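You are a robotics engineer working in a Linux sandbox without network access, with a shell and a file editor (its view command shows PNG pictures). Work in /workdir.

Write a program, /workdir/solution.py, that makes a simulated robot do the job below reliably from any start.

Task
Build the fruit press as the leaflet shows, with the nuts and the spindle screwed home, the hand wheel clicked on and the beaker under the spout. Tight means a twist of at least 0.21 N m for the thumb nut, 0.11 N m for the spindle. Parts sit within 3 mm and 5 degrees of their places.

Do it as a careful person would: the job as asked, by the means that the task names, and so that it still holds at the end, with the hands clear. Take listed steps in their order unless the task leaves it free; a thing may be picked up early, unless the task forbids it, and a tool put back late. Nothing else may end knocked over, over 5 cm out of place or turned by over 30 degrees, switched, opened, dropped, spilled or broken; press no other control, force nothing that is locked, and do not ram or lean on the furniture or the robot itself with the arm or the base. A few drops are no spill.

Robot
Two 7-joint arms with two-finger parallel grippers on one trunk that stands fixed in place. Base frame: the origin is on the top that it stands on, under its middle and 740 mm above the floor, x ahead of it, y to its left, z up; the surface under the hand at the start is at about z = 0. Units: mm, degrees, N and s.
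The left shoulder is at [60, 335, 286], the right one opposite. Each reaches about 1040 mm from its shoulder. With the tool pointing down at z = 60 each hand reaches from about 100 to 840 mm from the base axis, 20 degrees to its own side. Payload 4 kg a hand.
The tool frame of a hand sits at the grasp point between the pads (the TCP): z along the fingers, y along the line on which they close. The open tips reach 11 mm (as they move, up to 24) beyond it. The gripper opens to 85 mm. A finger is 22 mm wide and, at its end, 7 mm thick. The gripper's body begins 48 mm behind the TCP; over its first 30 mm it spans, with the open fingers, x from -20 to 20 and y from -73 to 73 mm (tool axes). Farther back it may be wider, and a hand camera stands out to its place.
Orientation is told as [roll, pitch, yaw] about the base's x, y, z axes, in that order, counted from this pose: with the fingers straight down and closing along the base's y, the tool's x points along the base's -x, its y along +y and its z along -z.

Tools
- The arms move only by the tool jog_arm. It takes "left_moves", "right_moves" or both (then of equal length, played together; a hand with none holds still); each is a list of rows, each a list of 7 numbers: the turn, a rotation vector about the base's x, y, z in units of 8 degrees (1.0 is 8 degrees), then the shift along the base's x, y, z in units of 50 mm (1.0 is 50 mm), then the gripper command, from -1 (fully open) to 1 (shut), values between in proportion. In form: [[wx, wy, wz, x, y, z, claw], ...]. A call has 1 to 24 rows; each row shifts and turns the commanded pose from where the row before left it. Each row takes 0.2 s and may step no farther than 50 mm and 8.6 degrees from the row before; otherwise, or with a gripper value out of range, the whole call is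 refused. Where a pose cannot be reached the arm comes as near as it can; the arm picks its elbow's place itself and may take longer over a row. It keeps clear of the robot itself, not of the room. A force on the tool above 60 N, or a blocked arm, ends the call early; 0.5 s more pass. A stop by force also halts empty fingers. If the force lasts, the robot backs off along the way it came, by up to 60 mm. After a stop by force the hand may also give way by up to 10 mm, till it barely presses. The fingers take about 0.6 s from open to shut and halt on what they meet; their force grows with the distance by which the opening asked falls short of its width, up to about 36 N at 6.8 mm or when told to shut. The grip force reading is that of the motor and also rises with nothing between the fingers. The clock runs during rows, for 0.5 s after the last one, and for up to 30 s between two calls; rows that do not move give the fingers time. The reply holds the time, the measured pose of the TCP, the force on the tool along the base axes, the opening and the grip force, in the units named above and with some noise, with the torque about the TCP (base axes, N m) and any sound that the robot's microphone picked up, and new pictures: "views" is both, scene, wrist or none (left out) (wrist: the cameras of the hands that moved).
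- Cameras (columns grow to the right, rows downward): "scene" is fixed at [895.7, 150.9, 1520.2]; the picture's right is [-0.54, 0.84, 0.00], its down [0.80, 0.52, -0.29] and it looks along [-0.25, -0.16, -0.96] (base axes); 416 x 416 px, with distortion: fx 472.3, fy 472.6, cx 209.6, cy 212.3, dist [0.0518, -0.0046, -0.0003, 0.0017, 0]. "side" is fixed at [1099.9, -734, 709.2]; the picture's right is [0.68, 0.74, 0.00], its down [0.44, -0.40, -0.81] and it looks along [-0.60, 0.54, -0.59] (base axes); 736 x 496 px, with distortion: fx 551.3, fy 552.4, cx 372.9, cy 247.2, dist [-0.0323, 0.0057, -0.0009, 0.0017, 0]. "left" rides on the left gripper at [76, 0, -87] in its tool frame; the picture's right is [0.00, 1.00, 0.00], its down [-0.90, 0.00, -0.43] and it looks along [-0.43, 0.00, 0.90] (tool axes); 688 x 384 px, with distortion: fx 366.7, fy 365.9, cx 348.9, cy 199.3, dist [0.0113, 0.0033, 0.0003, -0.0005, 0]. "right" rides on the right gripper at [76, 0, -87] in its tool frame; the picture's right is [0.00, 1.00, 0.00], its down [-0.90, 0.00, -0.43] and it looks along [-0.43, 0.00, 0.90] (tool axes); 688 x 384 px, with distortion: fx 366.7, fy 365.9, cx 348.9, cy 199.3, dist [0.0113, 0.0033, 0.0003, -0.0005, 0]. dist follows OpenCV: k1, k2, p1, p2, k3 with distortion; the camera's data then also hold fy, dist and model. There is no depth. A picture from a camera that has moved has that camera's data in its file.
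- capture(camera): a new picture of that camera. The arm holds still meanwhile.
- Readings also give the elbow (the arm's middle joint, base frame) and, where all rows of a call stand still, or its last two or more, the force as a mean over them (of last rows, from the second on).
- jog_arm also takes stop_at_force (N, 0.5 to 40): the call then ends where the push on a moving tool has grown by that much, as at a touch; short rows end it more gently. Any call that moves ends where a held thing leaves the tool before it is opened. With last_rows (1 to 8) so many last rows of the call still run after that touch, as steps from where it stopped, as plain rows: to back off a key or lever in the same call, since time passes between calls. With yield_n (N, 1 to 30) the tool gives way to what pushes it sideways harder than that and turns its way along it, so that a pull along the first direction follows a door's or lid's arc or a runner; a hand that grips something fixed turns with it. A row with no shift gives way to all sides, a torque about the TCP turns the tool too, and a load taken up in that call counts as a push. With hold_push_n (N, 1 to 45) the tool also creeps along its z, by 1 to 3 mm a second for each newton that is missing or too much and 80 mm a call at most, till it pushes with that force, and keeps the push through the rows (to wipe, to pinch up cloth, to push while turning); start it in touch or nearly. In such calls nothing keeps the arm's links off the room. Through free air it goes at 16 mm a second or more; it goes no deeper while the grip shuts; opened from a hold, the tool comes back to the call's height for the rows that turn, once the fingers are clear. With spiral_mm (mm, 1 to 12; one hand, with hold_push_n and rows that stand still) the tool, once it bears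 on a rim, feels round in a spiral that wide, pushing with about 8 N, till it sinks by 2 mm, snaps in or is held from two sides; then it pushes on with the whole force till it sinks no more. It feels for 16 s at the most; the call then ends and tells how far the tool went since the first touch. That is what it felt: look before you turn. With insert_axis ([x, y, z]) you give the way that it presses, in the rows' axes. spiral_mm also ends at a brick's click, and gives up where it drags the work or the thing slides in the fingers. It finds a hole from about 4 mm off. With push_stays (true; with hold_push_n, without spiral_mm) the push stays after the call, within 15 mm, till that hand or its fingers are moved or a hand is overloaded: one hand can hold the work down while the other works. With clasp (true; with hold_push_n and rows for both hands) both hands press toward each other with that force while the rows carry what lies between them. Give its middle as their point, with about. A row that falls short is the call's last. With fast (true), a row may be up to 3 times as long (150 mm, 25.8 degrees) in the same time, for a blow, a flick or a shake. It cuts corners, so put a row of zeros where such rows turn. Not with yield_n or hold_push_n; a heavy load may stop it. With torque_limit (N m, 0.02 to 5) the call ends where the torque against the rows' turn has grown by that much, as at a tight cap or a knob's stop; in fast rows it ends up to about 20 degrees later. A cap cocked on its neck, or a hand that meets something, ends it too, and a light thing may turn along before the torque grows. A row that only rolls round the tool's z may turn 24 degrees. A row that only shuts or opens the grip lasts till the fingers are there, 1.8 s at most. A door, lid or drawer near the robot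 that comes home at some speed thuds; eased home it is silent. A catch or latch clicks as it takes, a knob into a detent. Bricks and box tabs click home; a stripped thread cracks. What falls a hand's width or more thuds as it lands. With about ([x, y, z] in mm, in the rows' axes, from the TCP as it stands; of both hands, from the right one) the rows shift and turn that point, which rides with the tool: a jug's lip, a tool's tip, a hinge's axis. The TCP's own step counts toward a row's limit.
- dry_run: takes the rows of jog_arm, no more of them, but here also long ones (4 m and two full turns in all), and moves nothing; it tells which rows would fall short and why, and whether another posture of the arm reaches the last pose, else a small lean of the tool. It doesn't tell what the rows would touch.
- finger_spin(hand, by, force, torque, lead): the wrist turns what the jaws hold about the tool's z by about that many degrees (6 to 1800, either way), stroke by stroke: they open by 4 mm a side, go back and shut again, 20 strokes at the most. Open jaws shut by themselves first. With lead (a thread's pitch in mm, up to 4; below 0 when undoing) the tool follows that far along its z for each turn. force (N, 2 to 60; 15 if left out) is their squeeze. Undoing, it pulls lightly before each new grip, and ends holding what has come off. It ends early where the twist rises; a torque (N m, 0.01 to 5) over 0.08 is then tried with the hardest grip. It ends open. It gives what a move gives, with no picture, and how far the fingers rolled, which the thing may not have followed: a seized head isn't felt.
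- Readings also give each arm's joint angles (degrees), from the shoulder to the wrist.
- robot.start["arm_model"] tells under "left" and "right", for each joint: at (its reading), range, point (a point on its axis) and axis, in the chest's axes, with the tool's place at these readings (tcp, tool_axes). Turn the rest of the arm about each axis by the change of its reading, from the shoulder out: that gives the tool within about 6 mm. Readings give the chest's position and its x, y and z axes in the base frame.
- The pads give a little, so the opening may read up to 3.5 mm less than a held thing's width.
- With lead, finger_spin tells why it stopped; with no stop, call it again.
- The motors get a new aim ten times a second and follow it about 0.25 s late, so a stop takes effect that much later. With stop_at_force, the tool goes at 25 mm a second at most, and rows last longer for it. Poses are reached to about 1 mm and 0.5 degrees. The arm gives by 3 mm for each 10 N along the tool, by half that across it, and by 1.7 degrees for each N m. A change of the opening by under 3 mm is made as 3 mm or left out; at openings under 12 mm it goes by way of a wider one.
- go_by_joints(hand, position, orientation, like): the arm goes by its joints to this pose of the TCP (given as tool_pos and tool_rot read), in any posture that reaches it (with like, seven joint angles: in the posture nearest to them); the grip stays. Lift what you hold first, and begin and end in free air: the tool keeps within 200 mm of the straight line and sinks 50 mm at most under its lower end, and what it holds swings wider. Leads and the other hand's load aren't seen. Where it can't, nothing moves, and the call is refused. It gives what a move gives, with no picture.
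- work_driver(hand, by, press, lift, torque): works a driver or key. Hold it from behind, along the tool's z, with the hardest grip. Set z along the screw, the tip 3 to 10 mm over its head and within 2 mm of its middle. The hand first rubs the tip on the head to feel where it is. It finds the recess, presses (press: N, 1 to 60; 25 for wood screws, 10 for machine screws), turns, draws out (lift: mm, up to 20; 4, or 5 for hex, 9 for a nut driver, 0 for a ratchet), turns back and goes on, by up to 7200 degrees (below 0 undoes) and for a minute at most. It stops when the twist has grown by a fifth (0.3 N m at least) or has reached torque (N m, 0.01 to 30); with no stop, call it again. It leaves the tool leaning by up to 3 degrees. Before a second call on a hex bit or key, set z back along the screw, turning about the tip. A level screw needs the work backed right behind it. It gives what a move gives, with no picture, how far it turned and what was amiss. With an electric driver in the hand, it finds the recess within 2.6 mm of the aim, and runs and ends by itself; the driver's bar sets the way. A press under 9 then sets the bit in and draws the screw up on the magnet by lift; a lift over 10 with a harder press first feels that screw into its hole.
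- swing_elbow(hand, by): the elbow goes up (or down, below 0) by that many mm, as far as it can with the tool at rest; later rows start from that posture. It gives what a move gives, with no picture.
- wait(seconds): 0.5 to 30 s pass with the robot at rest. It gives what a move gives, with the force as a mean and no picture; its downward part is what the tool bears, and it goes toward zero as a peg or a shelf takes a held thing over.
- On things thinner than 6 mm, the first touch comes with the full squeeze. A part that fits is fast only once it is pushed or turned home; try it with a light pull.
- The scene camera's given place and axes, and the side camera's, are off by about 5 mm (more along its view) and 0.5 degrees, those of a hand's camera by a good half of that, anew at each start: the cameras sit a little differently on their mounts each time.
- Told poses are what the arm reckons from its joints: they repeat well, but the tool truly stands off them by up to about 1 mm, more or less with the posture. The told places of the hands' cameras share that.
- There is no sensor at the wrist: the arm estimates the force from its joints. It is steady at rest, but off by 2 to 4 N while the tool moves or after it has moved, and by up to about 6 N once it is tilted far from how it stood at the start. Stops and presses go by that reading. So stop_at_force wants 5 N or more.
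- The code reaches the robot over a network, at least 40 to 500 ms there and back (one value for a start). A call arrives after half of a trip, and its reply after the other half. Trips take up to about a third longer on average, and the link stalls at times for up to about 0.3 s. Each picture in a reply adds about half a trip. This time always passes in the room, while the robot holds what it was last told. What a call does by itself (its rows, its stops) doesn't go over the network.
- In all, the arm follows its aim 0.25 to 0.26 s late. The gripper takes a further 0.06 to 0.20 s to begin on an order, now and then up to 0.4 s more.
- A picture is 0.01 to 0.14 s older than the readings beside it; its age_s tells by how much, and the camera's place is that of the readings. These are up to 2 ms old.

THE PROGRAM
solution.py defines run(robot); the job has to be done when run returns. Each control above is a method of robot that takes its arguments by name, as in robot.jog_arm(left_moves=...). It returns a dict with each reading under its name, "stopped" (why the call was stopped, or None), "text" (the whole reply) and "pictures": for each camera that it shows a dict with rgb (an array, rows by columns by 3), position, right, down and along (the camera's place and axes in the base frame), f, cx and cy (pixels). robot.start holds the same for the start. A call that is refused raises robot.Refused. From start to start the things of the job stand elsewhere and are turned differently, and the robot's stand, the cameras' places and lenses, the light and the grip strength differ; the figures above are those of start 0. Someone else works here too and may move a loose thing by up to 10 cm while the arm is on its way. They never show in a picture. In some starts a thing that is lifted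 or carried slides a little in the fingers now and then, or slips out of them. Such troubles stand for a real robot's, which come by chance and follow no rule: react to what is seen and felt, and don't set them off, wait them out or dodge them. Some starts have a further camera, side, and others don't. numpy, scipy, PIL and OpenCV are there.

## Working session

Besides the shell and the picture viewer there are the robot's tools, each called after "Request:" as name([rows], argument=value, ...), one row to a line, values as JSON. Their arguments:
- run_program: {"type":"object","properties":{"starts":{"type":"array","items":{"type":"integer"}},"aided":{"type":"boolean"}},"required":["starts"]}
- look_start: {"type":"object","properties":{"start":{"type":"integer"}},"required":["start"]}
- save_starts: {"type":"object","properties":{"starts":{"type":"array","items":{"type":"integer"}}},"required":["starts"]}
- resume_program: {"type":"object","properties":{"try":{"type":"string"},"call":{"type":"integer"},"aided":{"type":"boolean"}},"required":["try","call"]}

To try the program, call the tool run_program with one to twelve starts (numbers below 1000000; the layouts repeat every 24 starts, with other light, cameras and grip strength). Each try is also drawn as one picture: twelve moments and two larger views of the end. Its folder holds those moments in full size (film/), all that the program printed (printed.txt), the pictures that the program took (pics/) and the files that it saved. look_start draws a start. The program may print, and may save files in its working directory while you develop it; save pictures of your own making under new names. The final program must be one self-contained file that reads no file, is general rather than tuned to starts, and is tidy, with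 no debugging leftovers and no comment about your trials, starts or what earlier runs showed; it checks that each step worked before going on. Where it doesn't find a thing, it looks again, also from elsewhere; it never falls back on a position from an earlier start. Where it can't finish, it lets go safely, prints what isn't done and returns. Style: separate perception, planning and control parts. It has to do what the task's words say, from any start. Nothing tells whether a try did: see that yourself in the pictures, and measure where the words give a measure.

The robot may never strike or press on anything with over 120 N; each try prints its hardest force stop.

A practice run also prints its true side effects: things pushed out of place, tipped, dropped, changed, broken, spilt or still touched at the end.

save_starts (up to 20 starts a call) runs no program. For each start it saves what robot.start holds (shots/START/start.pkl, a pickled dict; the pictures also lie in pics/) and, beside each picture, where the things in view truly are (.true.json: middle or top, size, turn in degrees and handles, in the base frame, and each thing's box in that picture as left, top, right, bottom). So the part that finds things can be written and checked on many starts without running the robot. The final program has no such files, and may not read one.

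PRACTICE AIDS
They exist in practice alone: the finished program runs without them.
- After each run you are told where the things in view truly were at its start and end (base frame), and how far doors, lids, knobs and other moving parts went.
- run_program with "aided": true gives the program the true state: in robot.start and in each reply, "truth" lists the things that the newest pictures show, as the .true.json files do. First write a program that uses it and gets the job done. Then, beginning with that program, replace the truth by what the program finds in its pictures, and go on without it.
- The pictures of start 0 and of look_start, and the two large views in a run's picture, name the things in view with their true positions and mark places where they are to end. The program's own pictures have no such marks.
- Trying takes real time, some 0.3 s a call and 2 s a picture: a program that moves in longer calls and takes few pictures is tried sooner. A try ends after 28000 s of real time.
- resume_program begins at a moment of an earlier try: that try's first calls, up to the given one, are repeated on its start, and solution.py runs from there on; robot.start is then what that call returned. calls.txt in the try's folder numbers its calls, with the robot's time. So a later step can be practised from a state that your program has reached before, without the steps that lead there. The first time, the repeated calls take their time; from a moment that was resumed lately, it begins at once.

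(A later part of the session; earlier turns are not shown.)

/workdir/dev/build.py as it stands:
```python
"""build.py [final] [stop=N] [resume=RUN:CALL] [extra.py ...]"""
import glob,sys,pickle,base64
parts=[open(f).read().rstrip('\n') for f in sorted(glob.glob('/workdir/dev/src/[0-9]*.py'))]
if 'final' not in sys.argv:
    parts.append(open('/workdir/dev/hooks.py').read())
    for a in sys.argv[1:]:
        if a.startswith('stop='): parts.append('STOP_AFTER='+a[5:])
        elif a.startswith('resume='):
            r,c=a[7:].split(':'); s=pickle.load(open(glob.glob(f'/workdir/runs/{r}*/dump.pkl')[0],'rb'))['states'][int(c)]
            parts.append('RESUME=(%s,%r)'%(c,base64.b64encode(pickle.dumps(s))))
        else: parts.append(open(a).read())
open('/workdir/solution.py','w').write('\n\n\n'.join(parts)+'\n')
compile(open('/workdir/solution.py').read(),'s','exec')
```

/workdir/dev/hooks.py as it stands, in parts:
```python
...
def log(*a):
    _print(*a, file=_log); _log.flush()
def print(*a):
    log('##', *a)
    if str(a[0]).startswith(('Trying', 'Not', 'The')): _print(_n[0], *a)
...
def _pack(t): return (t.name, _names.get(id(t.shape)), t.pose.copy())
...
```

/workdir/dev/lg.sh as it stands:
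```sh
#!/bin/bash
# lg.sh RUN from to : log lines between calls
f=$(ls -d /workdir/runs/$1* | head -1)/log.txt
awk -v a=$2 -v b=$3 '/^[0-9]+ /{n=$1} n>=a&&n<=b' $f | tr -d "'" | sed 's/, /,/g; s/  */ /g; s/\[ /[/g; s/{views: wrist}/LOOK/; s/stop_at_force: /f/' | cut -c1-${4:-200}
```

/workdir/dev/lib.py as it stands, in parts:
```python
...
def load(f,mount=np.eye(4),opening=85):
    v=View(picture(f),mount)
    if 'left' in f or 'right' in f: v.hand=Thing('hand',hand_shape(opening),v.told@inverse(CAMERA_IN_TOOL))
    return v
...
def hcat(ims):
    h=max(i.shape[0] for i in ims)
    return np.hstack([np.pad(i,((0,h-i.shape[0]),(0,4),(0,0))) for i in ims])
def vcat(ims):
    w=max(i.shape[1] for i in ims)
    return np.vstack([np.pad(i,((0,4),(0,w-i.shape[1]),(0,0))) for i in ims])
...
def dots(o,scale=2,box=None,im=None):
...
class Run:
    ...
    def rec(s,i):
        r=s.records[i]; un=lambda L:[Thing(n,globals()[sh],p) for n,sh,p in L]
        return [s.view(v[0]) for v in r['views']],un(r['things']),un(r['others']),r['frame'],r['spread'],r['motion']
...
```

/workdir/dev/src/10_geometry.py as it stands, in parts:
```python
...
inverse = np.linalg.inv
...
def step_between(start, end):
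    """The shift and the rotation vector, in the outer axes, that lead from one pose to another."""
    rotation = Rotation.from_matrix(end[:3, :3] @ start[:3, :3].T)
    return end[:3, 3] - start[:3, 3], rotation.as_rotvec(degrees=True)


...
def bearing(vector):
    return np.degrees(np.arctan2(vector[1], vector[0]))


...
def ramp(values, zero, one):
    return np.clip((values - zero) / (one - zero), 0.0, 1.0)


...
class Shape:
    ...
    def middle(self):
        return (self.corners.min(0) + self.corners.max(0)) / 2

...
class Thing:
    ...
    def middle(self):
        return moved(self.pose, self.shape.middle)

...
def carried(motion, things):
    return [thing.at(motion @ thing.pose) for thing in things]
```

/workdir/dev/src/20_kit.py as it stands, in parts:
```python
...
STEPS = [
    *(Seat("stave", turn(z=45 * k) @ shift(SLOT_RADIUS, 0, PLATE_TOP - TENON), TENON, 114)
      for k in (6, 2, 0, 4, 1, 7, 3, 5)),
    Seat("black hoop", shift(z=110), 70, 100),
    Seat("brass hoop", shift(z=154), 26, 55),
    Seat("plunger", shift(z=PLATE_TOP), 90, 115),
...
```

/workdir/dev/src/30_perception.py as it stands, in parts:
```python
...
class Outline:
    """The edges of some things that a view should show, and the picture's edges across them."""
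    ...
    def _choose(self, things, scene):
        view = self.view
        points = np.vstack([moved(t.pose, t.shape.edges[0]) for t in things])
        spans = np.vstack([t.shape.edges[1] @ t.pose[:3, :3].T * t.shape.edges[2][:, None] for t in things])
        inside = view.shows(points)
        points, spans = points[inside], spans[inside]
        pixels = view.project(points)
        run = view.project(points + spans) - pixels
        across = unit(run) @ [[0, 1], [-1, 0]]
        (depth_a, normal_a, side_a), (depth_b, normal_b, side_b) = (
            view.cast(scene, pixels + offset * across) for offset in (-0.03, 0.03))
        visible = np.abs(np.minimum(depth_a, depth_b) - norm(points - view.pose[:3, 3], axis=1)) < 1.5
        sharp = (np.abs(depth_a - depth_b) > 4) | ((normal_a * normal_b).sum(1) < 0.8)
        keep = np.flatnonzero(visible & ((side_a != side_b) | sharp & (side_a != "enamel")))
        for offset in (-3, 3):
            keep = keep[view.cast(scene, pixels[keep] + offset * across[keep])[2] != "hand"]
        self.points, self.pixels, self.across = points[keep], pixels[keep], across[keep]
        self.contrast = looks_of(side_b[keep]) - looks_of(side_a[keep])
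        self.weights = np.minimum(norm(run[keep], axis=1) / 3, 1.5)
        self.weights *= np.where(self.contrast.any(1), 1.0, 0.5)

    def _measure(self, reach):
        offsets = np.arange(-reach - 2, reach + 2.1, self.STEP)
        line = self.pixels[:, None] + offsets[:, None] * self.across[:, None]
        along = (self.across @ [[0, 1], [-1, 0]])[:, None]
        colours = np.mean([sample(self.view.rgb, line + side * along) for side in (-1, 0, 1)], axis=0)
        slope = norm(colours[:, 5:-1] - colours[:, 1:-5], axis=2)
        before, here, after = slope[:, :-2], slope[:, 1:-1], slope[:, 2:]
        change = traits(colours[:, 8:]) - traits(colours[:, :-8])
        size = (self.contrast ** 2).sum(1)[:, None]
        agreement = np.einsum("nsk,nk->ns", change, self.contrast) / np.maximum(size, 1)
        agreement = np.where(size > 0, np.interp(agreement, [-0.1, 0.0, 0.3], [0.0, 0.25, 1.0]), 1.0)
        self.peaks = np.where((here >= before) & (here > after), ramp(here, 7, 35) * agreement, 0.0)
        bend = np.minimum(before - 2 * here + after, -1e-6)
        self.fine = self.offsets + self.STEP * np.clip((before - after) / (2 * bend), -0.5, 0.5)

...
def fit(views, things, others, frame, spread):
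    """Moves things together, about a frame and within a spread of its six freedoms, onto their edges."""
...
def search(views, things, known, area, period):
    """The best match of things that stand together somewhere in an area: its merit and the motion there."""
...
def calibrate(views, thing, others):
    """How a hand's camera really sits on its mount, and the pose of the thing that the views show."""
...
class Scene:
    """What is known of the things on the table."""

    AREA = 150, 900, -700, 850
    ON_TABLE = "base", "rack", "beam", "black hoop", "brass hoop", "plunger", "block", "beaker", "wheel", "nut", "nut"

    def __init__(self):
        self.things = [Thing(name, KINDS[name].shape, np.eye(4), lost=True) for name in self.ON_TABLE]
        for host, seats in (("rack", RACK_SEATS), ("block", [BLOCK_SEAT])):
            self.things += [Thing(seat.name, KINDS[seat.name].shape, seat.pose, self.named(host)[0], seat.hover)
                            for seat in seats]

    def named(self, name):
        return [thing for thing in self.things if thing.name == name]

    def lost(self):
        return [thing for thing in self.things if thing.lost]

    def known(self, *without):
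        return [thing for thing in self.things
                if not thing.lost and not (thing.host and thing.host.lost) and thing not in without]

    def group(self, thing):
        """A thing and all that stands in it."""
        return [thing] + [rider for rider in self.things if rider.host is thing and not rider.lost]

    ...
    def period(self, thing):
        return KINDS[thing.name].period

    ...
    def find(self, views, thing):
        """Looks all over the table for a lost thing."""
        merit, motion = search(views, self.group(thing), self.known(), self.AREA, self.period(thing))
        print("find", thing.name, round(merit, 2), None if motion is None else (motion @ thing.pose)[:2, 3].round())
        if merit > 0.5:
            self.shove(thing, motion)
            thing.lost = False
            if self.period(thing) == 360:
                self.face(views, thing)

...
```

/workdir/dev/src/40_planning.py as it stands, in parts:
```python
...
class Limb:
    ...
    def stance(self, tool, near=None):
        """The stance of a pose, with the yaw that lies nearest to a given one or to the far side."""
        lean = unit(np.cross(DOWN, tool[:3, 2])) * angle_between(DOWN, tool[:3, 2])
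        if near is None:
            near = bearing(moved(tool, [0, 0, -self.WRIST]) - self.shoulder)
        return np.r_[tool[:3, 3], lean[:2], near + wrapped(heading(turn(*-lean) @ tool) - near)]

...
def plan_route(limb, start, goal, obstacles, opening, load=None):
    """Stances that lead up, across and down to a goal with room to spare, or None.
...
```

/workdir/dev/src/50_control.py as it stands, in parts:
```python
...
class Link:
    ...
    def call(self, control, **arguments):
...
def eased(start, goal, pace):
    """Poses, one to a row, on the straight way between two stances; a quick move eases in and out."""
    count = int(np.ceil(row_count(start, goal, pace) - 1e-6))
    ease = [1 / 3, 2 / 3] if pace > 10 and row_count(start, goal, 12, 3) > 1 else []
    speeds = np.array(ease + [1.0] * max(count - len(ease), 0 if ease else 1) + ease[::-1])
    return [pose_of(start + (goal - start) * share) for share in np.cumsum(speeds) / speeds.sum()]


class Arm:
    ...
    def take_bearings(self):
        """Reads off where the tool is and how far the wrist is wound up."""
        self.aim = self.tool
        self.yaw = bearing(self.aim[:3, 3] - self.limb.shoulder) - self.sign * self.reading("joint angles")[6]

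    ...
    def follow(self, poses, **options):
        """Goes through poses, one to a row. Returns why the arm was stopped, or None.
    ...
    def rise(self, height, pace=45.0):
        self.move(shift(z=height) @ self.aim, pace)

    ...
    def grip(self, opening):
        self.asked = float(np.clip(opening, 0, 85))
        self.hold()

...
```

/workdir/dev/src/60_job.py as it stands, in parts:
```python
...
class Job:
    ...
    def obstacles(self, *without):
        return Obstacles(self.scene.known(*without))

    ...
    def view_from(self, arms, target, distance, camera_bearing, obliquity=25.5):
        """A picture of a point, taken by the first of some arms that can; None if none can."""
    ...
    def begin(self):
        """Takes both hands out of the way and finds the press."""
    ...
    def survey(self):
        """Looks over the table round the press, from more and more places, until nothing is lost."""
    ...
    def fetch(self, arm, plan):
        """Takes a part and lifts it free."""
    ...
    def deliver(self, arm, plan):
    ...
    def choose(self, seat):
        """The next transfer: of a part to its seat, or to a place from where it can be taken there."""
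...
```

```bash
cd /workdir/dev; ./lg.sh 013_start31 258 275 200 | grep -v "fit#.* v26[57] [^n]" | head -70; for s in 25 26 29 30 31 32; do echo == $s; grep "^## \(seated\|pushed\|groped\|Trying\)" ../runs/013_start$s/log.txt | sed 's/## //; s/  */ /g; s/seated //' | tr '\n' ';' | cut -c1-1500; echo; done
```

```text
258 t758 l jog4 p[663.2,320.8,55.2] r[0.0,0.1,-179.8] F[-0.4,0.3,3.1] w41.1 j7=-12 
259 t759 l jog1 LOOK p[663.4,320.7,55.7] r[0.0,0.2,-179.8] F[-0.4,0.2,3.1] w41.1 j7=-12 
 fit#164 v259 nutx1 sup 0.63 ext 73 d[-0.3 0.2 0. ] [0. 0. 0.] -> [662.9 321.6 0. ] 0.0 mid[662.9 321.6 12. ]
260 t761 l jog6 {f9} p[662.5,320.5,28.5] r[0.0,0.1,-179.9] F[1.7,-1.2,4.2] w41.1 j7=-14 
261 t762 l jog1 p[662.7,320.5,28.9] r[0.0,0.1,-179.9] F[1.6,-1.1,4.7] w29.6 j7=-14 
## grip nut 29.6
262 t764 l jog4 p[662.9,321.5,59.5] r[0.0,0.1,-179.9] F[1.3,-2.1,1.2] w29.6 j7=-13 
263 t765 l jog17 p[662.5,321.2,193.5] r[0.0,0.1,-179.9] F[-0.2,-1.6,3.3] w0.0 j7=-10 STOP5: the held thing left the tool 
## Trying again,as the left arm was stopped: stopped in row 5 (left hand): the held thing left the tool; the commanded pose is now the measured one.
==== empty_hand step 13 at call 263
==== survey step 13 at call 263
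264 t769 l jog11 p[560.0,27.5,441.4] r[8.6,13.4,173.2] F[0.7,0.1,2.7] w0.0 j7=-30 
265 t769 l jog1 LOOK p[560.0,27.6,441.5] r[8.7,13.4,173.2] F[0.7,0.1,2.7] w0.0 j7=-30 
 TRUE thumb nut [651.0,262.0,12.0] yaw -101.0 tilt 180
266 t773 l jog12 p[613.7,462.3,443.2] r[-7.4,14.2,171.3] F[0.6,-0.7,2.9] w0.0 j7=14 
267 t774 l jog1 LOOK p[613.6,461.8,443.4] r[-7.4,14.2,171.3] F[0.5,-0.6,2.9] w0.0 j7=14 
 fit#168 v265 nutx1 sup 0.71 ext 43 d[0.4 -0.8 0. ] [0. 0. 0.] -> [650.4 256.7 0. ] 0.0 mid[650.4 256.7 12. ]
 fit#169 v267 nutx1 sup 0.81 ext 42 d[0.3 0.9 0. ] [0. 0. 0.] -> [650.3 265.9 0. ] 0.0 mid[650.3 265.9 12. ]
## find nut 0.87 [650. 266.]
## PLAN nut left 0.0 29.5 0.0
268 t780 l jog18 p[650.6,265.3,98.8] r[-0.1,-0.2,-179.7] F[1.7,-1.4,4.6] w61.5 j7=-16 
269 t781 l jog1 LOOK p[650.5,265.4,99.4] r[-0.1,-0.1,-179.7] F[1.8,-1.4,4.6] w61.5 j7=-16 
 fit#170 v269 nutx1 sup 0.39 ext 64 d[4.4 -2.7 0. ] [0. 0. 0.] -> [654.7 263.2 0. ] 0.0 mid[654.7 263.2 12. ]
## Trying again,as the nut is not where it was.
==== survey step 13 at call 269
270 t786 l jog21 p[560.0,27.3,442.5] r[8.6,13.3,173.3] F[0.3,-1.3,2.9] w61.5 j7=-30 
271 t787 l jog1 LOOK p[560.0,27.4,442.6] r[8.6,13.3,173.3] F[0.4,-1.3,2.9] w61.5 j7=-30 
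272 t790 l jog12 p[613.4,461.5,443.5] r[-7.8,14.2,171.5] F[1.2,-0.4,2.2] w61.5 j7=14 
273 t791 l jog1 LOOK p[613.6,461.5,443.3] r[-7.9,14.2,171.5] F[1.4,-0.5,2.1] w61.5 j7=14 
 fit#171 v273 blockx2 sup 0.78 ext 119 d[-0.1 0.7 0. ] [0. 0. -0.3] -> [458.5 606.1 0. ] 76.1 mid[458.5 606.1 23.6]
 fit#172 v273 beakerx1 sup 0.84 ext 69 d[-0.4 0. 0. ] [0. 0. 0.] -> [733.5 341.3 0. ] 0.0 mid[733.5 341.3 23.6]
 fit#173 v273 wheelx1 sup 0.78 ext 61 d[-0.3 0.2 -0. ] [0. 0. 0.3] -> [549.2 596.8 -0. ] 31.8 mid[549.2 596.8 14.5]
 fit#174 v271 nutx1 sup 0.71 ext 42 d[0.6 -0.7 0. ] [0. 0. 0.] -> [650.6 256.8 0. ] 0.0 mid[650.6 256.8 12. ]
 fit#175 v271 nutx1 sup 0.46 ext 33 d[6.6 2.2 0. ] [0. 0. 0.] -> [179.1 -72.8 0. ] 0.0 mid[179.1 -72.8 12. ]
 fit#176 v271 nutx1 sup 0.32 ext 34 d[1. 3.6 0. ] [0. 0. 0.] -> [298.5 -46.4 0. ] 0.0 mid[298.5 -46.4 12. ]
 fit#177 v273 nutx1 sup 0.84 ext 42 d[0.1 0.7 0. ] [0. 0. 0.] -> [650.1 265.7 0. ] 0.0 mid[650.1 265.7 12. ]
## find nut 0.88 [650. 266.]
## PLAN nut left 0.0 29.5 0.0
274 t797 l jog18 p[650.2,265.8,99.0] r[-0.2,0.1,179.9] F[1.1,-1.0,3.9] w61.5 j7=-15 
275 t798 l jog1 LOOK p[650.1,266.1,98.5] r[-0.2,0.0,179.9] F[0.5,-1.0,3.5] w61.5 j7=-15 
 fit#178 v275 nutx1 sup 0.38 ext 65 d[4.8 -2.2 0. ] [0. 0. 0.] -> [654.9 263.6 0. ] 0.0 mid[654.9 263.6 12. ]
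## Trying again,as the nut is not where it was.
==== survey step 13 at call 275
== 25
stave [-0.1 0.1 -0. ] [-0.1 0.2 -0.1];stave [ 0.1 -0.5 0.1] [ 0.2 -0. -0.1];stave [-0.1 -0.5 -0.2] [ 0.2 -0. -0.3];stave [ 0.1 0.5 -0.7] [-0.2 -0.1 -0.1];stave [ 0.2 -0.3 0.1] [ 0.2 0.2 -0.1];stave [-0.1 0.1 0.2] [-0.1 -0.1 0.6];stave [-0.2 0.6 0.2] [-0.3 0.2 0.1];stave [ 0.2 -0.6 0.8] [0.6 0.6 0.4];black hoop [ 0.6 -0.1 0.3] [-0.1 -0. -0.5];brass hoop [-0.1 -0.2 -0.2] [-0.3 0.9 -0.8];pushed 1.7;plunger [-0.8 0.7 3.5] [0.3 1. 0. ];beam [ 0.6 -1. 1.9] [-0.8 0.1 0.5];nut [-0.1 -0.6 0.5] [-0.2 0. -0. ];nut [-0.8 -0.9 0.3] [ 0.1 -0.8 0. ];pushed 2.3;spindle [ 0.9 -1. -0.7] [-0.2 -0.3 -0. ];wheel [0.5 0. 0. ] [ 0.3 -0.8 -0.9];beaker [0.4 0.2 1.1] [-0.1 -0.2 0. ];

== 26
stave [ 0.1 0. -1.2] [-0.8 0.2 -0.2];stave [-0. -0.2 0. ] [0.3 0.3 0.3];stave [ 0.1 -0.1 0.2] [ 0. -0.2 -0.3];stave [-0.2 -0.3 0.6] [-0. 0.1 0.3];stave [ 0.3 -0.1 0. ] [ 0.1 0.2 -0.2];stave [ 0.4 -0. -0.1] [-0.2 -0.1 0. ];stave [ 0.3 0.6 -0.5] [-0. -0.1 0.2];stave [ 0.2 0.2 -0.3] [-0.2 0.5 -0.4];stave [ 0. 0.1 -0.7] [ 0. -0.2 -0. ];stave [ 0. 0.3 -0.8] [-0. 0.2 -0. ];black hoop [0.3 0.1 0.4] [-0. 0.7 0.7];brass hoop [ 0.6 -0.1 0.2] [-0.4 0.7 0.6];pushed 1.8;plunger [ 0.6 -0.6 3.3] [-0.2 -0.2 0. ];beam [-0.1 -1.3 3. ] [-1.1 -0.1 0.2];nut [0.4 0.6 1.1] [-0.1 -0. 0. ];nut [0.3 1.2 0.3] [ 0.1 0.2 -0. ];pushed 3.3;spindle [0.4 0.3 0.1] [ 0.3 -0.7 -0. ];wheel [ 0.2 -0.7 0.6] [-0.1 -0.6 -0.4];beaker [-0.1 -0.2 1.1] [-0.3 0. 0. ];

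== 29
stave [-0.6 -0.2 -0.4] [-0.1 0. -0.4];stave [-0.4 -0.4 -0.3] [0.2 0.1 0.3];stave [ 0.4 -0.2 0.5] [ 0.1 -0.2 -0.1];stave [ 0.4 -0. 0. ] [0.2 0.2 0.4];pushed 1.3;stave [-0.2 0. 0.3] [0.3 0.1 0.1];stave [ 0.1 -0.4 -0.1] [-0.1 -0. -0.3];stave [0.1 0.9 0.1] [-0.1 0.4 0.2];stave [-0.2 -0.5 -0.4] [0.3 0.4 0.2];black hoop [-0.7 0.2 -0.8] [0.1 0.3 0.8];brass hoop [-0.4 -0.1 0.1] [-0.1 0.6 0.5];plunger [ 0.7 -0.4 3.4] [0. 0.3 0. ];beam [ 0.1 -1.3 2.7] [-1.2 0.1 -0.1];nut [ 0.4 -0.6 0.1] [-0.1 -0. -0. ];nut [-0.6 0.4 0.7] [-0.1 -0.3 0. ];pushed 2.3;spindle [-0.2 -0.5 0.3] [ 0.2 -1. 0. ];wheel [ 0.1 -0.8 -0.1] [-0. -0.5 -1.6];Trying again, as the left arm was stopped: stopped in row 22 (left hand): the held thing left the tool; the commanded pose is now the measured one.;Trying again, as the beaker is not to be found.;Trying again, as the beaker is not to be found.;Trying again, as the beaker is not to be found.;Trying again, as the beaker is not to be found.;Trying again, as the beaker is not to be found.;Trying again, as the beaker is not to be found.;

== 30
stave [-0.1 0.1 -1.1] [-0.2 -0. -0.4];stave [-0.3 0.1 -0.6] [0.2 0.1 0.7];stave [-0.4 -0.2 0.5] [ 0.1 -0.2 0. ];stave [0.1 0.1 0.6] [0.5 0.1 0.6];pushed 1.5;stave [-0.2 0.2 0.7] [ 0.2 -0. -0. ];pushed 1.8;stave [0.2 0.2 0.9] [-0.3 0.2 -0.7];stave [ 0.9 -0.1 0.6] [-0.3 0.4 -0. ];stave [ 0.2 -0.6 0.1] [ 0.2 0.1 -0.1];black hoop [ 0.1 -0.6 -0.1] [-0. 0.2 -0.6];brass hoop [0.1 0.2 0.1] [0.1 0.4 0.2];pushed 2.2;plunger [-1. -0.7 4.1] [-0.2 0.9 0. ];beam [ 0.4 0.4 -3.4] [ 0.6 -0.6 0. ];nut [-0.1 0. 0. ] [ 0.2 -0.1 0. ];nut [-0. -0.4 0.4] [-0.1 -0.7 -0. ];pushed 2.5;spindle [0.2 0.2 0.7] [ 0.4 -0.7 0. ];wheel [ 0.1 0.1 -0.2] [ 0.3 -0.6 -0.2];beaker [0.5 0. 1.6] [ 0.1 -0.1 0. ];

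== 31
pushed 1.8;stave [-0.2 0.5 -0.4] [-0.3 -0. 0.4];stave [ 0.2 -0.7 -0.9] [0.1 0.1 0.1];stave [ 0.2 -0.3 -0.4] [-0. -0.2 0.2];stave [ 0.2 -0. -0.7] [-0.1 0.1 -0.2];stave [ 0.1 0.3 -0.5] [ 0. -0. -0.1];stave [-0. 0.6 -0.6] [-0.1 -0.2 -0. ];stave [ 0.4 0.1 -0.6] [-0. 0.2 -0.4];stave [ 0.2 -0.2 0.1] [0.4 0.5 0.8];black hoop [-0.4 -0.2 -0. ] [-0.3 0.6 -0.2];brass hoop [ 0.7 -0.5 -0.1] [-0.1 0.3 -0. ];plunger [ 1.5 -0.6 3.1] [ 0.1 -0.1 -0. ];Trying again, as the left arm was stopped: stopped in row 3 (left hand): the held thing left the tool; the commanded pose is now the measured one.;pushed 1.7;beam [-0.4 0.2 2.3] [-1.1 0.2 0.3];nut [0.7 0.1 1.2] [-0.3 0.4 -0. ];Trying again, as the left arm was stopped: stopped in row 5 (left hand): the held thing left the tool; the commanded pose is now the measured one.;Trying again, as the nut is not where it was.;Trying again, as the nut is not where it was.;Trying again, as the nut is not where it was.;Trying again, as the nut is not where it was.;Trying again, as the nut is not where it was.;Trying again, as the nut is not where it was.;

== 32
stave [ 0. -0. -0.6] [-0.2 0.5 0.1];stave [-0.5 0.7 0.3] [ 0.3 -0.2 0.2];stave [ 0. 0.3 -0.7] [-0.1 -0.5 -0.1];stave [ 0.2 0.2 -0.5] [-0.1 0.2 0. ];stave [-0.4 -0.2 0. ] [0.2 0. 0.2];stave [ 0.2 -0.5 -0.3] [-0.3 -0. 0.1];stave [ 0.8 0.5 -0.1] [-0.1 0.4 -0.1];stave [ 0.6 -0.6 -0.4] [0.3 0.4 0.8];black hoop [-0.8 0.7 -0.1] [0.1 0.2 0.6];Trying again, as the brass hoop is not where it was.;brass hoop [ 0.7 0.2 -0.3] [-0.2 -1.1 0.2];pushed 1.2;plunger [0.1 0.2 3. ] [0.4 0.9 0. ];beam [ 0.1 -0.4 1.9] [-0.4 1.6 0.3];nut [-0.7 -0.6 -0.5] [-0.6 -0.1 -0. ];nut [-0.1 -0.5 0.6] [0.2 0. 0. ];Trying again, as the block is not where it was.;pushed 3.0;spindle [ 0.6 0.6 -0. ] [ 0. -0.9 -0. ];wheel [0.4 0.2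 0.3] [-0.3 -0.2 -1.5];beaker [ 0.2 -0.2 0.4] [ 0.3 0.1 -0. ];
```

```bash
cd /workdir/dev; ./lg.sh 013_start32 170 178 200 | grep -v "fit#.* v17[68]" | head -20;  ./lg.sh 013_start32 274 283 200 | grep -v "fit#.* v2[78][19]"| head -20; ls ../runs/013_start29/ ../runs/013_start29/film; ls ../runs/013_start29/pics | tail -5
```

```text
170 t397 l jog1 LOOK p[456.0,271.6,268.2] r[-0.2,6.4,-178.1] F[0.7,-1.1,-1.5] w26.2 j7=-14 
 TRUE black hoop [533.0,274.0,118.0] yaw 92.0 tilt 0
 fit#121 v170 black hoopx1 sup 0.71 ext 38 d[-0.8 0.7 -0.1] [0.1 0.2 0.6] -> [532.5 274. 109.9] 2.0 mid[532.5 274. 117.5]
## seated black hoop [-0.8 0.7 -0.1] [0.1 0.2 0.6]
==== install step 9 brass hoop at call 170
## PLAN brass hoop left 0.65 12 0.4
171 t400 l jog9 p[425.0,18.0,158.1] r[0.1,5.6,-173.1] F[0.9,-0.1,0.5] w46.4 j7=-59 
172 t400 l jog1 LOOK p[425.5,18.3,158.6] r[0.2,5.6,-173.1] F[1.4,-0.5,0.7] w46.4 j7=-59 
 fit#122 v172 brass hoopx1 sup 0.70 ext 151 d[-2.4 -3.5 0. ] [0. 0. 0.] -> [497.2 24.1 0. ] 7.3 mid[497.2 24.1 7.9]
173 t402 l jog5 p[423.0,14.9,54.5] r[0.3,5.8,-172.5] F[0.5,-0.7,1.5] w26.2 j7=-63 
174 t403 l jog1 LOOK p[423.0,14.9,54.3] r[0.4,5.8,-172.5] F[0.3,-0.6,1.3] w26.2 j7=-63 
 TRUE brass hoop [469.0,-17.0,8.0] yaw 99.0 tilt 0
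 fit#123 v174 brass hoopx1 sup 0.04 ext 139 d[-1.8 -0.1 0. ] [0. 0. 1.4] -> [495.4 23.8 0. ] 8.8 mid[495.4 23.8 7.9]
## Trying again,as the brass hoop is not where it was.
==== survey step 9 at call 174
175 t408 l jog21 p[592.8,103.2,437.2] r[14.8,21.1,-176.0] F[0.7,-1.5,1.4] w26.2 j7=-24 
176 t409 l jog1 LOOK p[592.7,103.2,437.2] r[14.8,21.1,-176.0] F[0.8,-1.4,1.4] w26.2 j7=-24 
177 t412 l jog11 p[561.1,482.2,444.3] r[-9.6,23.7,179.4] F[1.1,-0.3,-1.0] w26.2 j7=14 
178 t412 l jog1 LOOK p[561.3,482.0,444.7] r[-9.7,23.8,179.4] F[1.2,-0.4,-0.7] w26.2 j7=14 
## find brass hoop 0.66 [469. -18.]
274 t968 l jog24 p[526.2,607.8,144.6] r[0.2,-0.2,-145.4] F[-0.7,0.7,0.6] w60.2 j7=-2 
275 t969 l jog1 LOOK p[526.1,607.9,145.1] r[0.2,-0.1,-145.4] F[-0.5,0.8,0.6] w60.2 j7=-2 
 fit#170 v275 blockx2 sup 0.66 ext 286 d[-0.5 -0. 0. ] [0. 0. -0.2] -> [525. 607.4 0. ] 4.8 mid[525. 607.4 23.6]
 fit#171 v275 spindlex1 sup 0.47 ext 102 d[-0.1 0. 0. ] [0. 0.1 0. ] -> [524.9 607.4 4.3] 34.8 mid[524.9 607.4 46. ]
276 t971 l jog4 p[525.0,607.4,122.4] r[0.2,-0.2,-145.4] F[0.4,0.9,2.3] w40.0 j7=-2 
277 t971 l jog1 LOOK p[525.1,607.4,123.3] r[0.2,-0.1,-145.4] F[0.4,1.0,2.4] w40.0 j7=-2 
 fit#172 v277 blockx2 sup 0.42 ext 306 d[0.2 0.2 0. ] [0. 0. 0.] -> [525.2 607.7 -0. ] 4.9 mid[525.2 607.7 23.6]
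## Trying again,as the block is not where it was.
==== survey step 14 at call 277
278 t977 l jog24 p[593.2,103.3,438.1] r[14.8,21.0,-175.5] F[1.9,0.4,-0.3] w40.0 j7=-25 
279 t978 l jog2 p[593.2,103.6,438.2] r[14.9,21.0,-175.5] F[1.8,0.5,-0.3] w40.0 j7=-25 
280 t979 l jog1 LOOK p[593.2,103.6,438.1] r[14.9,21.0,-175.5] F[1.9,0.5,-0.4] w40.0 j7=-25 
281 t982 l jog11 p[561.1,483.0,445.7] r[-9.8,23.7,179.5] F[1.1,-1.3,0.3] w40.0 j7=13 
282 t983 l jog1 LOOK p[561.8,482.5,445.3] r[-9.8,23.7,179.7] F[0.7,-1.0,0.4] w40.0 j7=12 
 fit#173 v280 rackx1 sup 0.66 ext 260 d[0.1 0.2 0. ] [0. 0. 0.] -> [715.4 -22.8 0. ] 10.8 mid[715.4 -22.8 9.5]
 fit#174 v280 beakerx1 sup 0.63 ext 77 d[-0. -0.2 0. ] [0. 0. 0.] -> [731.1 289.8 0. ] 0.0 mid[731.1 289.8 23.6]
 fit#175 v282 wheelx1 sup 0.74 ext 59 d[-0.2 -0. -0. ] [0. 0. -0.2] -> [640.1 604.8 -0. ] 26.6 mid[640.1 604.8 14.5]
 fit#176 v280 blockx2 sup 0.17 ext 106 d[-1.9 2.2 0. ] [0. 0. -5.7] -> [432.9 -555.4 0. ] -0.9 mid[432.9 -555.4 23.6]
 fit#177 v280 blockx2 sup 0.17 ext 98 d[1.2 -4.2 0. ] [0. 0. 1.4] -> [439.3 -584. 0. ] 88.7 mid[439.3 -584. 23.6]
 fit#178 v280 blockx2 sup 0.27 ext 126 d[-5.6 -0.1 0. ] [0. 0. 1.4] -> [367.4 -5.6 0. ] 88.7 mid[367.4 -5.6 23.6]
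../runs/013_start29/:
calls.txt
dump.pkl
film
film.png
log.txt
pics
printed.txt
solution.py

../runs/013_start29/film:
00_0s.png
01_73s.png
02_118s.png
03_168s.png
04_239s.png
05_333s.png
06_416s.png
07_605s.png
08_959s.png
09_1217s.png
10_1441s.png
11_1640s.png
440_left.png
443_left.json
443_left.png
445_left.json
445_left.png
```

```bash
cd /workdir/dev; cat > t18.py <<'E'
from lib import *
ims=[]
for name,ids in (('013_start28',(60,62)),('013_start32',(172,))):
    R=Run(name)
    for i in ids:
        V,T,O,fr,sp,mo=R.rec(i); T=carried(mo,T)
        ims.append(dots(Outline(V[0],T,O,4),2)[:, 200:1176])
cv2.imwrite('/workdir/tmp/a.png',vcat([hcat(ims[:2]),hcat(ims[2:])])[::1,::1])
E
python3 t18.py
```

```text
(no output)
```

View /workdir/tmp/a.png

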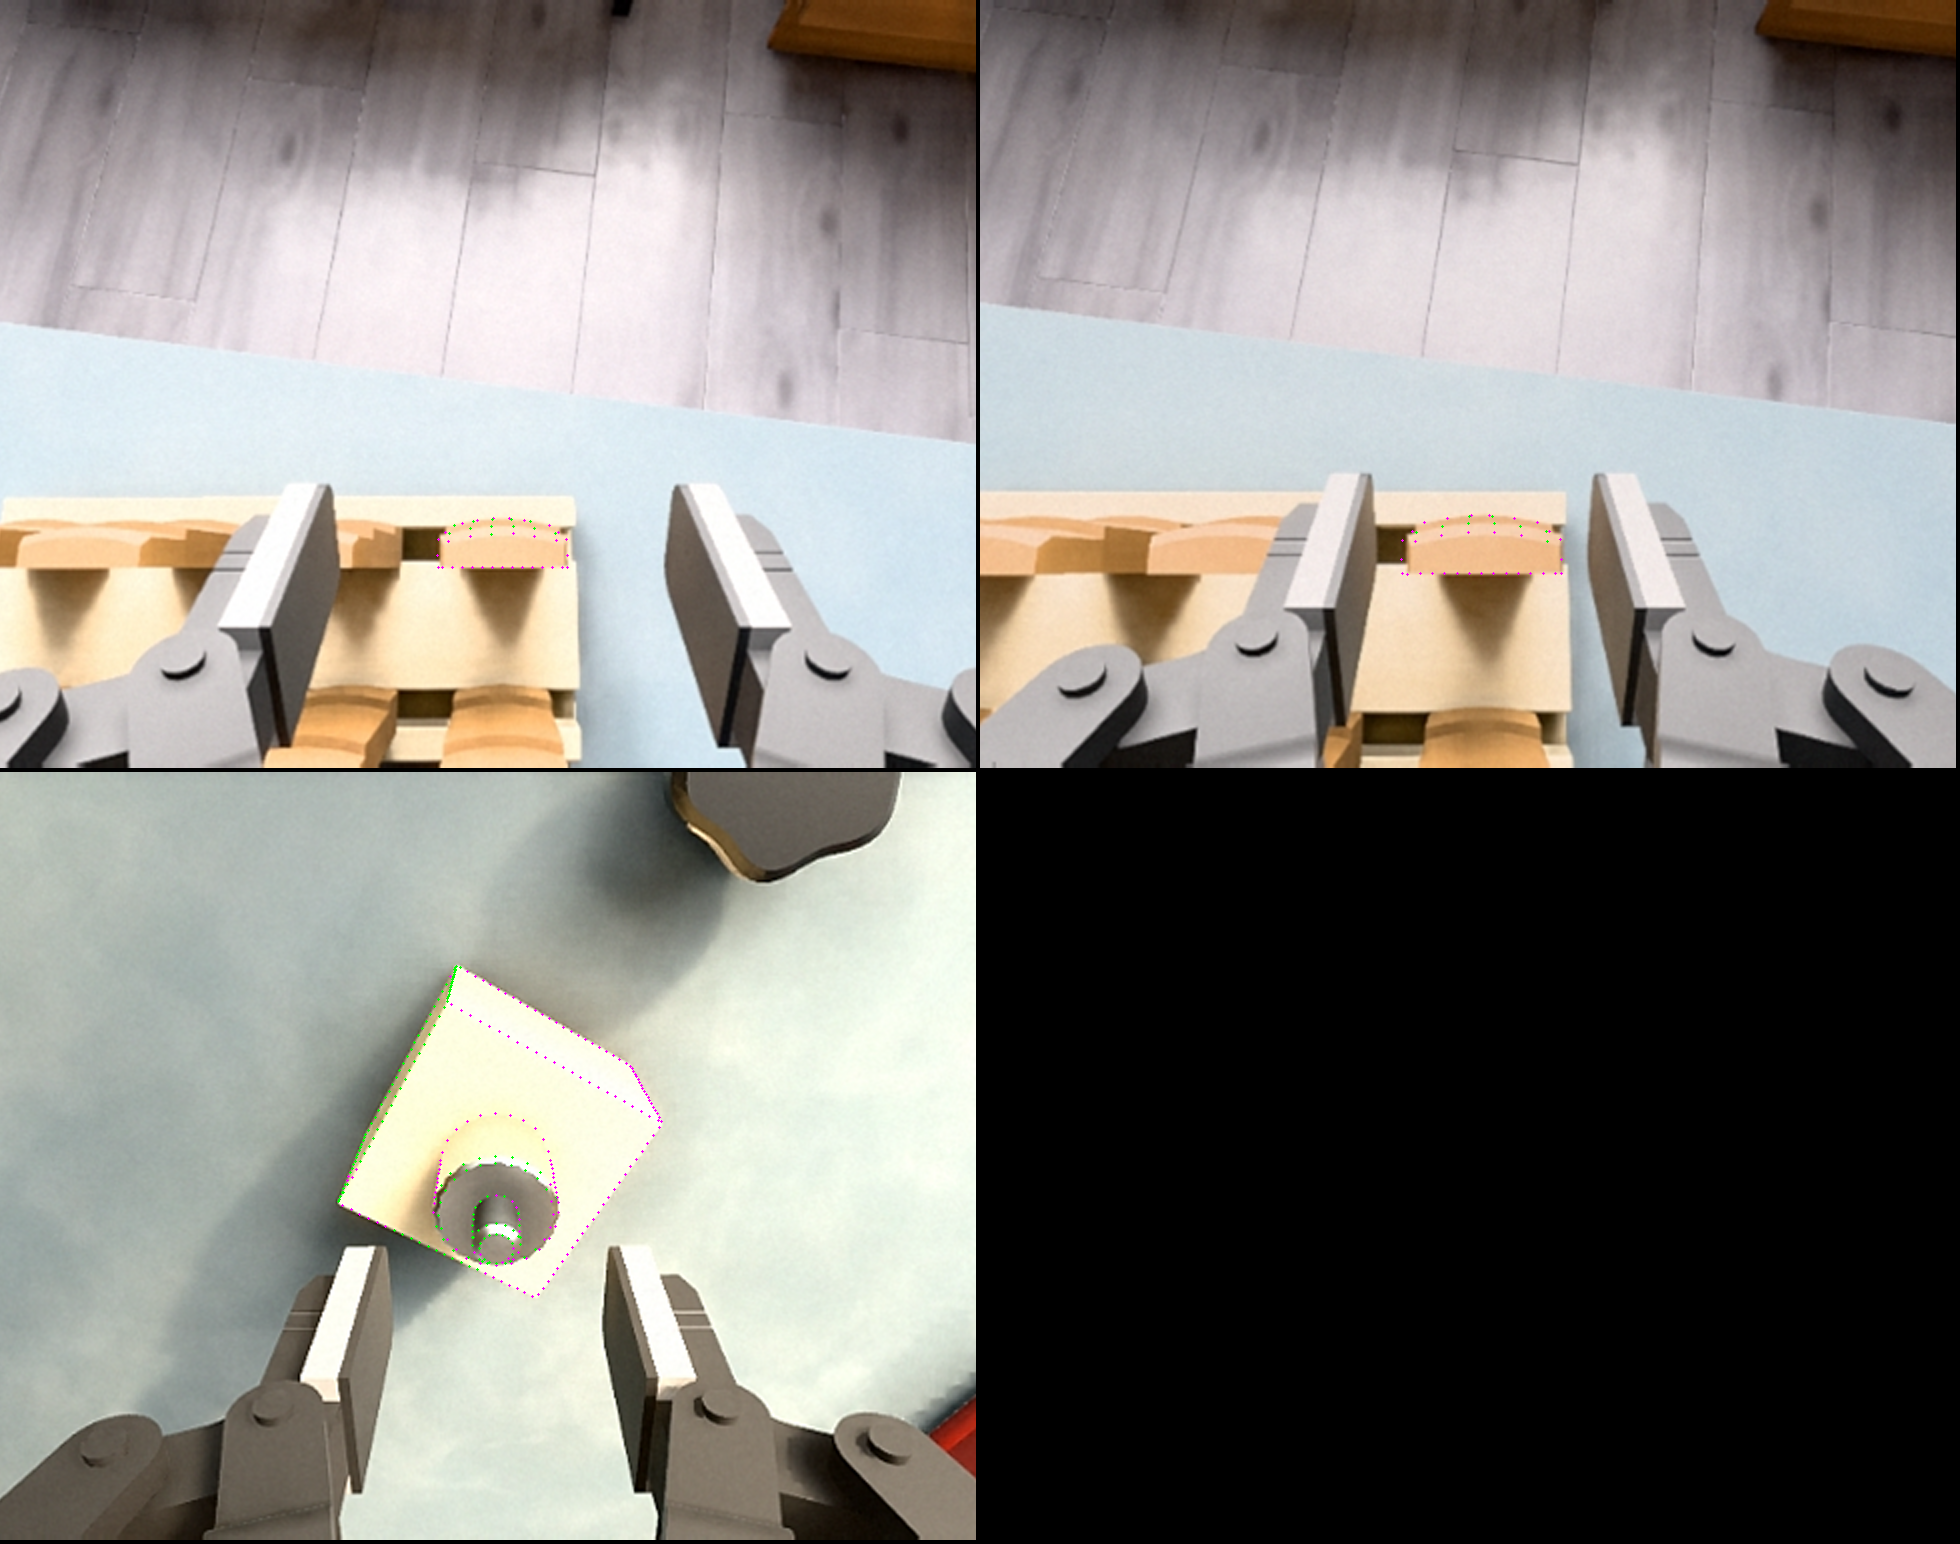

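```bash
cd /workdir/dev; python3 - <<'E'
import re
p='src/30_perception.py'; s=open(p).read()
s=s.replace('''        self.weights *= np.where(self.contrast.any(1), 1.0, 0.5)
''','''        self.weights *= np.where(self.contrast.any(1), 1.0, 0.5)
        self.contrast *= (np.abs(self.contrast).sum(1) > 1)[:, None]
''')
s=s.replace('''        self.peaks = np.where((here >= before)''','''        glare = ramp(np.maximum(colours[:, 8:, 1], colours[:, :-8, 1]), 235, 250)
        agreement = np.maximum(agreement, 0.8 * glare)
        self.peaks = np.where((here >= before)''')
s=s.replace('''    AREA = 150, 900, -700, 850
''','')
s=s.replace('''        merit, motion = search(views, self.group(thing), self.known(), self.AREA, self.period(thing))
''','''        base = self.named("base")[0]
        x, y = base.middle[:2]
        area = (150, 900, -700, 700) if base.lost else (x - 540, x + 540, y - 540, y + 540)
        merit, motion = search(views, self.group(thing), self.known(), area, self.period(thing))
''')
open(p,'w').write(s)
E
cat > t19.py <<'E'
from lib import *
for name,ids in (('013_start28',(60,62)),('013_start32',(172,))):
    R=Run(name)
    for i in ids:
        V,T,O,fr,sp,mo=R.rec(i); f=fit(V,T,O,fr,sp); print(name,i,R.records[i]['support'],f.support,f.extent)
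E
python3 t19.py
cat > ex7.py <<'E'
def _experiment(self):
    self.begin(); self.survey()
    rng = np.random.default_rng(int(self.base.pose[0, 3] * 100))
    drops = []
    def drop(arm, plan):
        tool = plan.target(plan.seat.hover, plan.seat.aside) @ inverse(arm.load.pose)
        route = plan_route(arm.limb, arm.stance, arm.limb.stance(tool), self.obstacles(plan.part), arm.opening, arm.load)
        poses = []
        for a, b in zip([arm.stance] + route, route): poses += eased(a, b, 45)
        k = int(rng.integers(0, len(poses)))
        if k > 12: arm.follow(poses[:k - 6]); poses = poses[k - 6:]; k = 6
        chain = [arm.aim] + poses[:k + 4]
        rows = []
        for i, (a, b) in enumerate(zip(chain, chain[1:])):
            o, r = step_between(a, b)
            rows.append([*(r / 8), *(o / 50), 1 if i < k else 1 - 2 * min(plan.grasp.width + 16, 85) / 85])
        self.link.call('jog_arm', **{arm.side + '_moves': np.round(rows, 5).tolist()})
        at = chain[min(k + 1, len(chain) - 1)] @ arm.load.pose
        arm.take_bearings(); arm.load = self.carrying = None; arm.asked = 85
        self.scene.things.remove(plan.part)
        log('DROP', plan.part.name, at[:3, 3])
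        arm.rise(40)
        target = np.r_[at[:2, 3], 40]; out = bearing(target - arm.limb.shoulder)
        views = [self.view_from([arm], target, d, out + b, o) for b, d, o in ((0, 480, 0), (60, 400, 30), (140, 400, 30), (-140, 400, 30), (-60, 400, 30))]
        drops.append(dict(name=plan.part.name, at=at, known=[_pack(t) for t in self.scene.known()],
                          views=[(v.number, v.told, v.pose, (v.hand.pose, 85)) for v in views if v]))
        pickle.dump(drops, open('drops.pkl', 'wb'))
    others = [STEPS[i] for i in rng.permutation([8 + rng.integers(2), 10, 11, 12, 13, 14, 15, 16])[:6]]
    for seat in STEPS[:6] + others:
        try:
            if self.scene.lost():
                for t in self.scene.lost():
                    t.lost = False
                    if t.host is None and t.name in ('stave', 'spindle'): self.scene.things.remove(t)
            arm, plan = self.choose(seat); self.calibrate(arm)
            self.fetch(arm, plan)
            if seat.name != 'stave' or rng.random() < 0.5: drop(arm, plan)
            else: self.deliver(arm, plan)
        except Trouble as e:
            log('TROUBLE', e)
            arm = self.active; arm.take_bearings(); arm.grip(60); arm.load = None
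            if self.carrying and self.carrying.part in self.scene.things: self.scene.things.remove(self.carrying.part)
            self.carrying = None
            try: arm.rise(80)
            except Trouble: pass
Job.run = _experiment
E
python3 build.py ex7.py
```

```text
013_start28 60 0.30085715049295286 0.847039992825334 51.68642324067832
013_start28 62 0.2765642208777141 0.7812526946704516 49.11080370967791
013_start32 172 0.41864631837078764 0.7068341435967862 305.6347629665827
```

```bash
cd /workdir/dev; python3 - <<'E'
p='src/30_perception.py'; s=open(p).read()
s=s.replace('''        self.contrast *= (np.abs(self.contrast).sum(1) > 1)[:, None]
''','''        self.contrast[self.contrast[:, 1] == 0, 2] = 0      # in the shade, pale wood looks rich too
''')
open(p,'w').write(s)
E
python3 t19.py; python3 build.py ex7.py
```

```text
013_start28 60 0.30085715049295286 0.847039992825334 51.68642324067832
013_start28 62 0.2765642208777141 0.7812526946704516 49.11080370967791
013_start32 172 0.41864631837078764 0.6785529234536954 305.63485097656337
```

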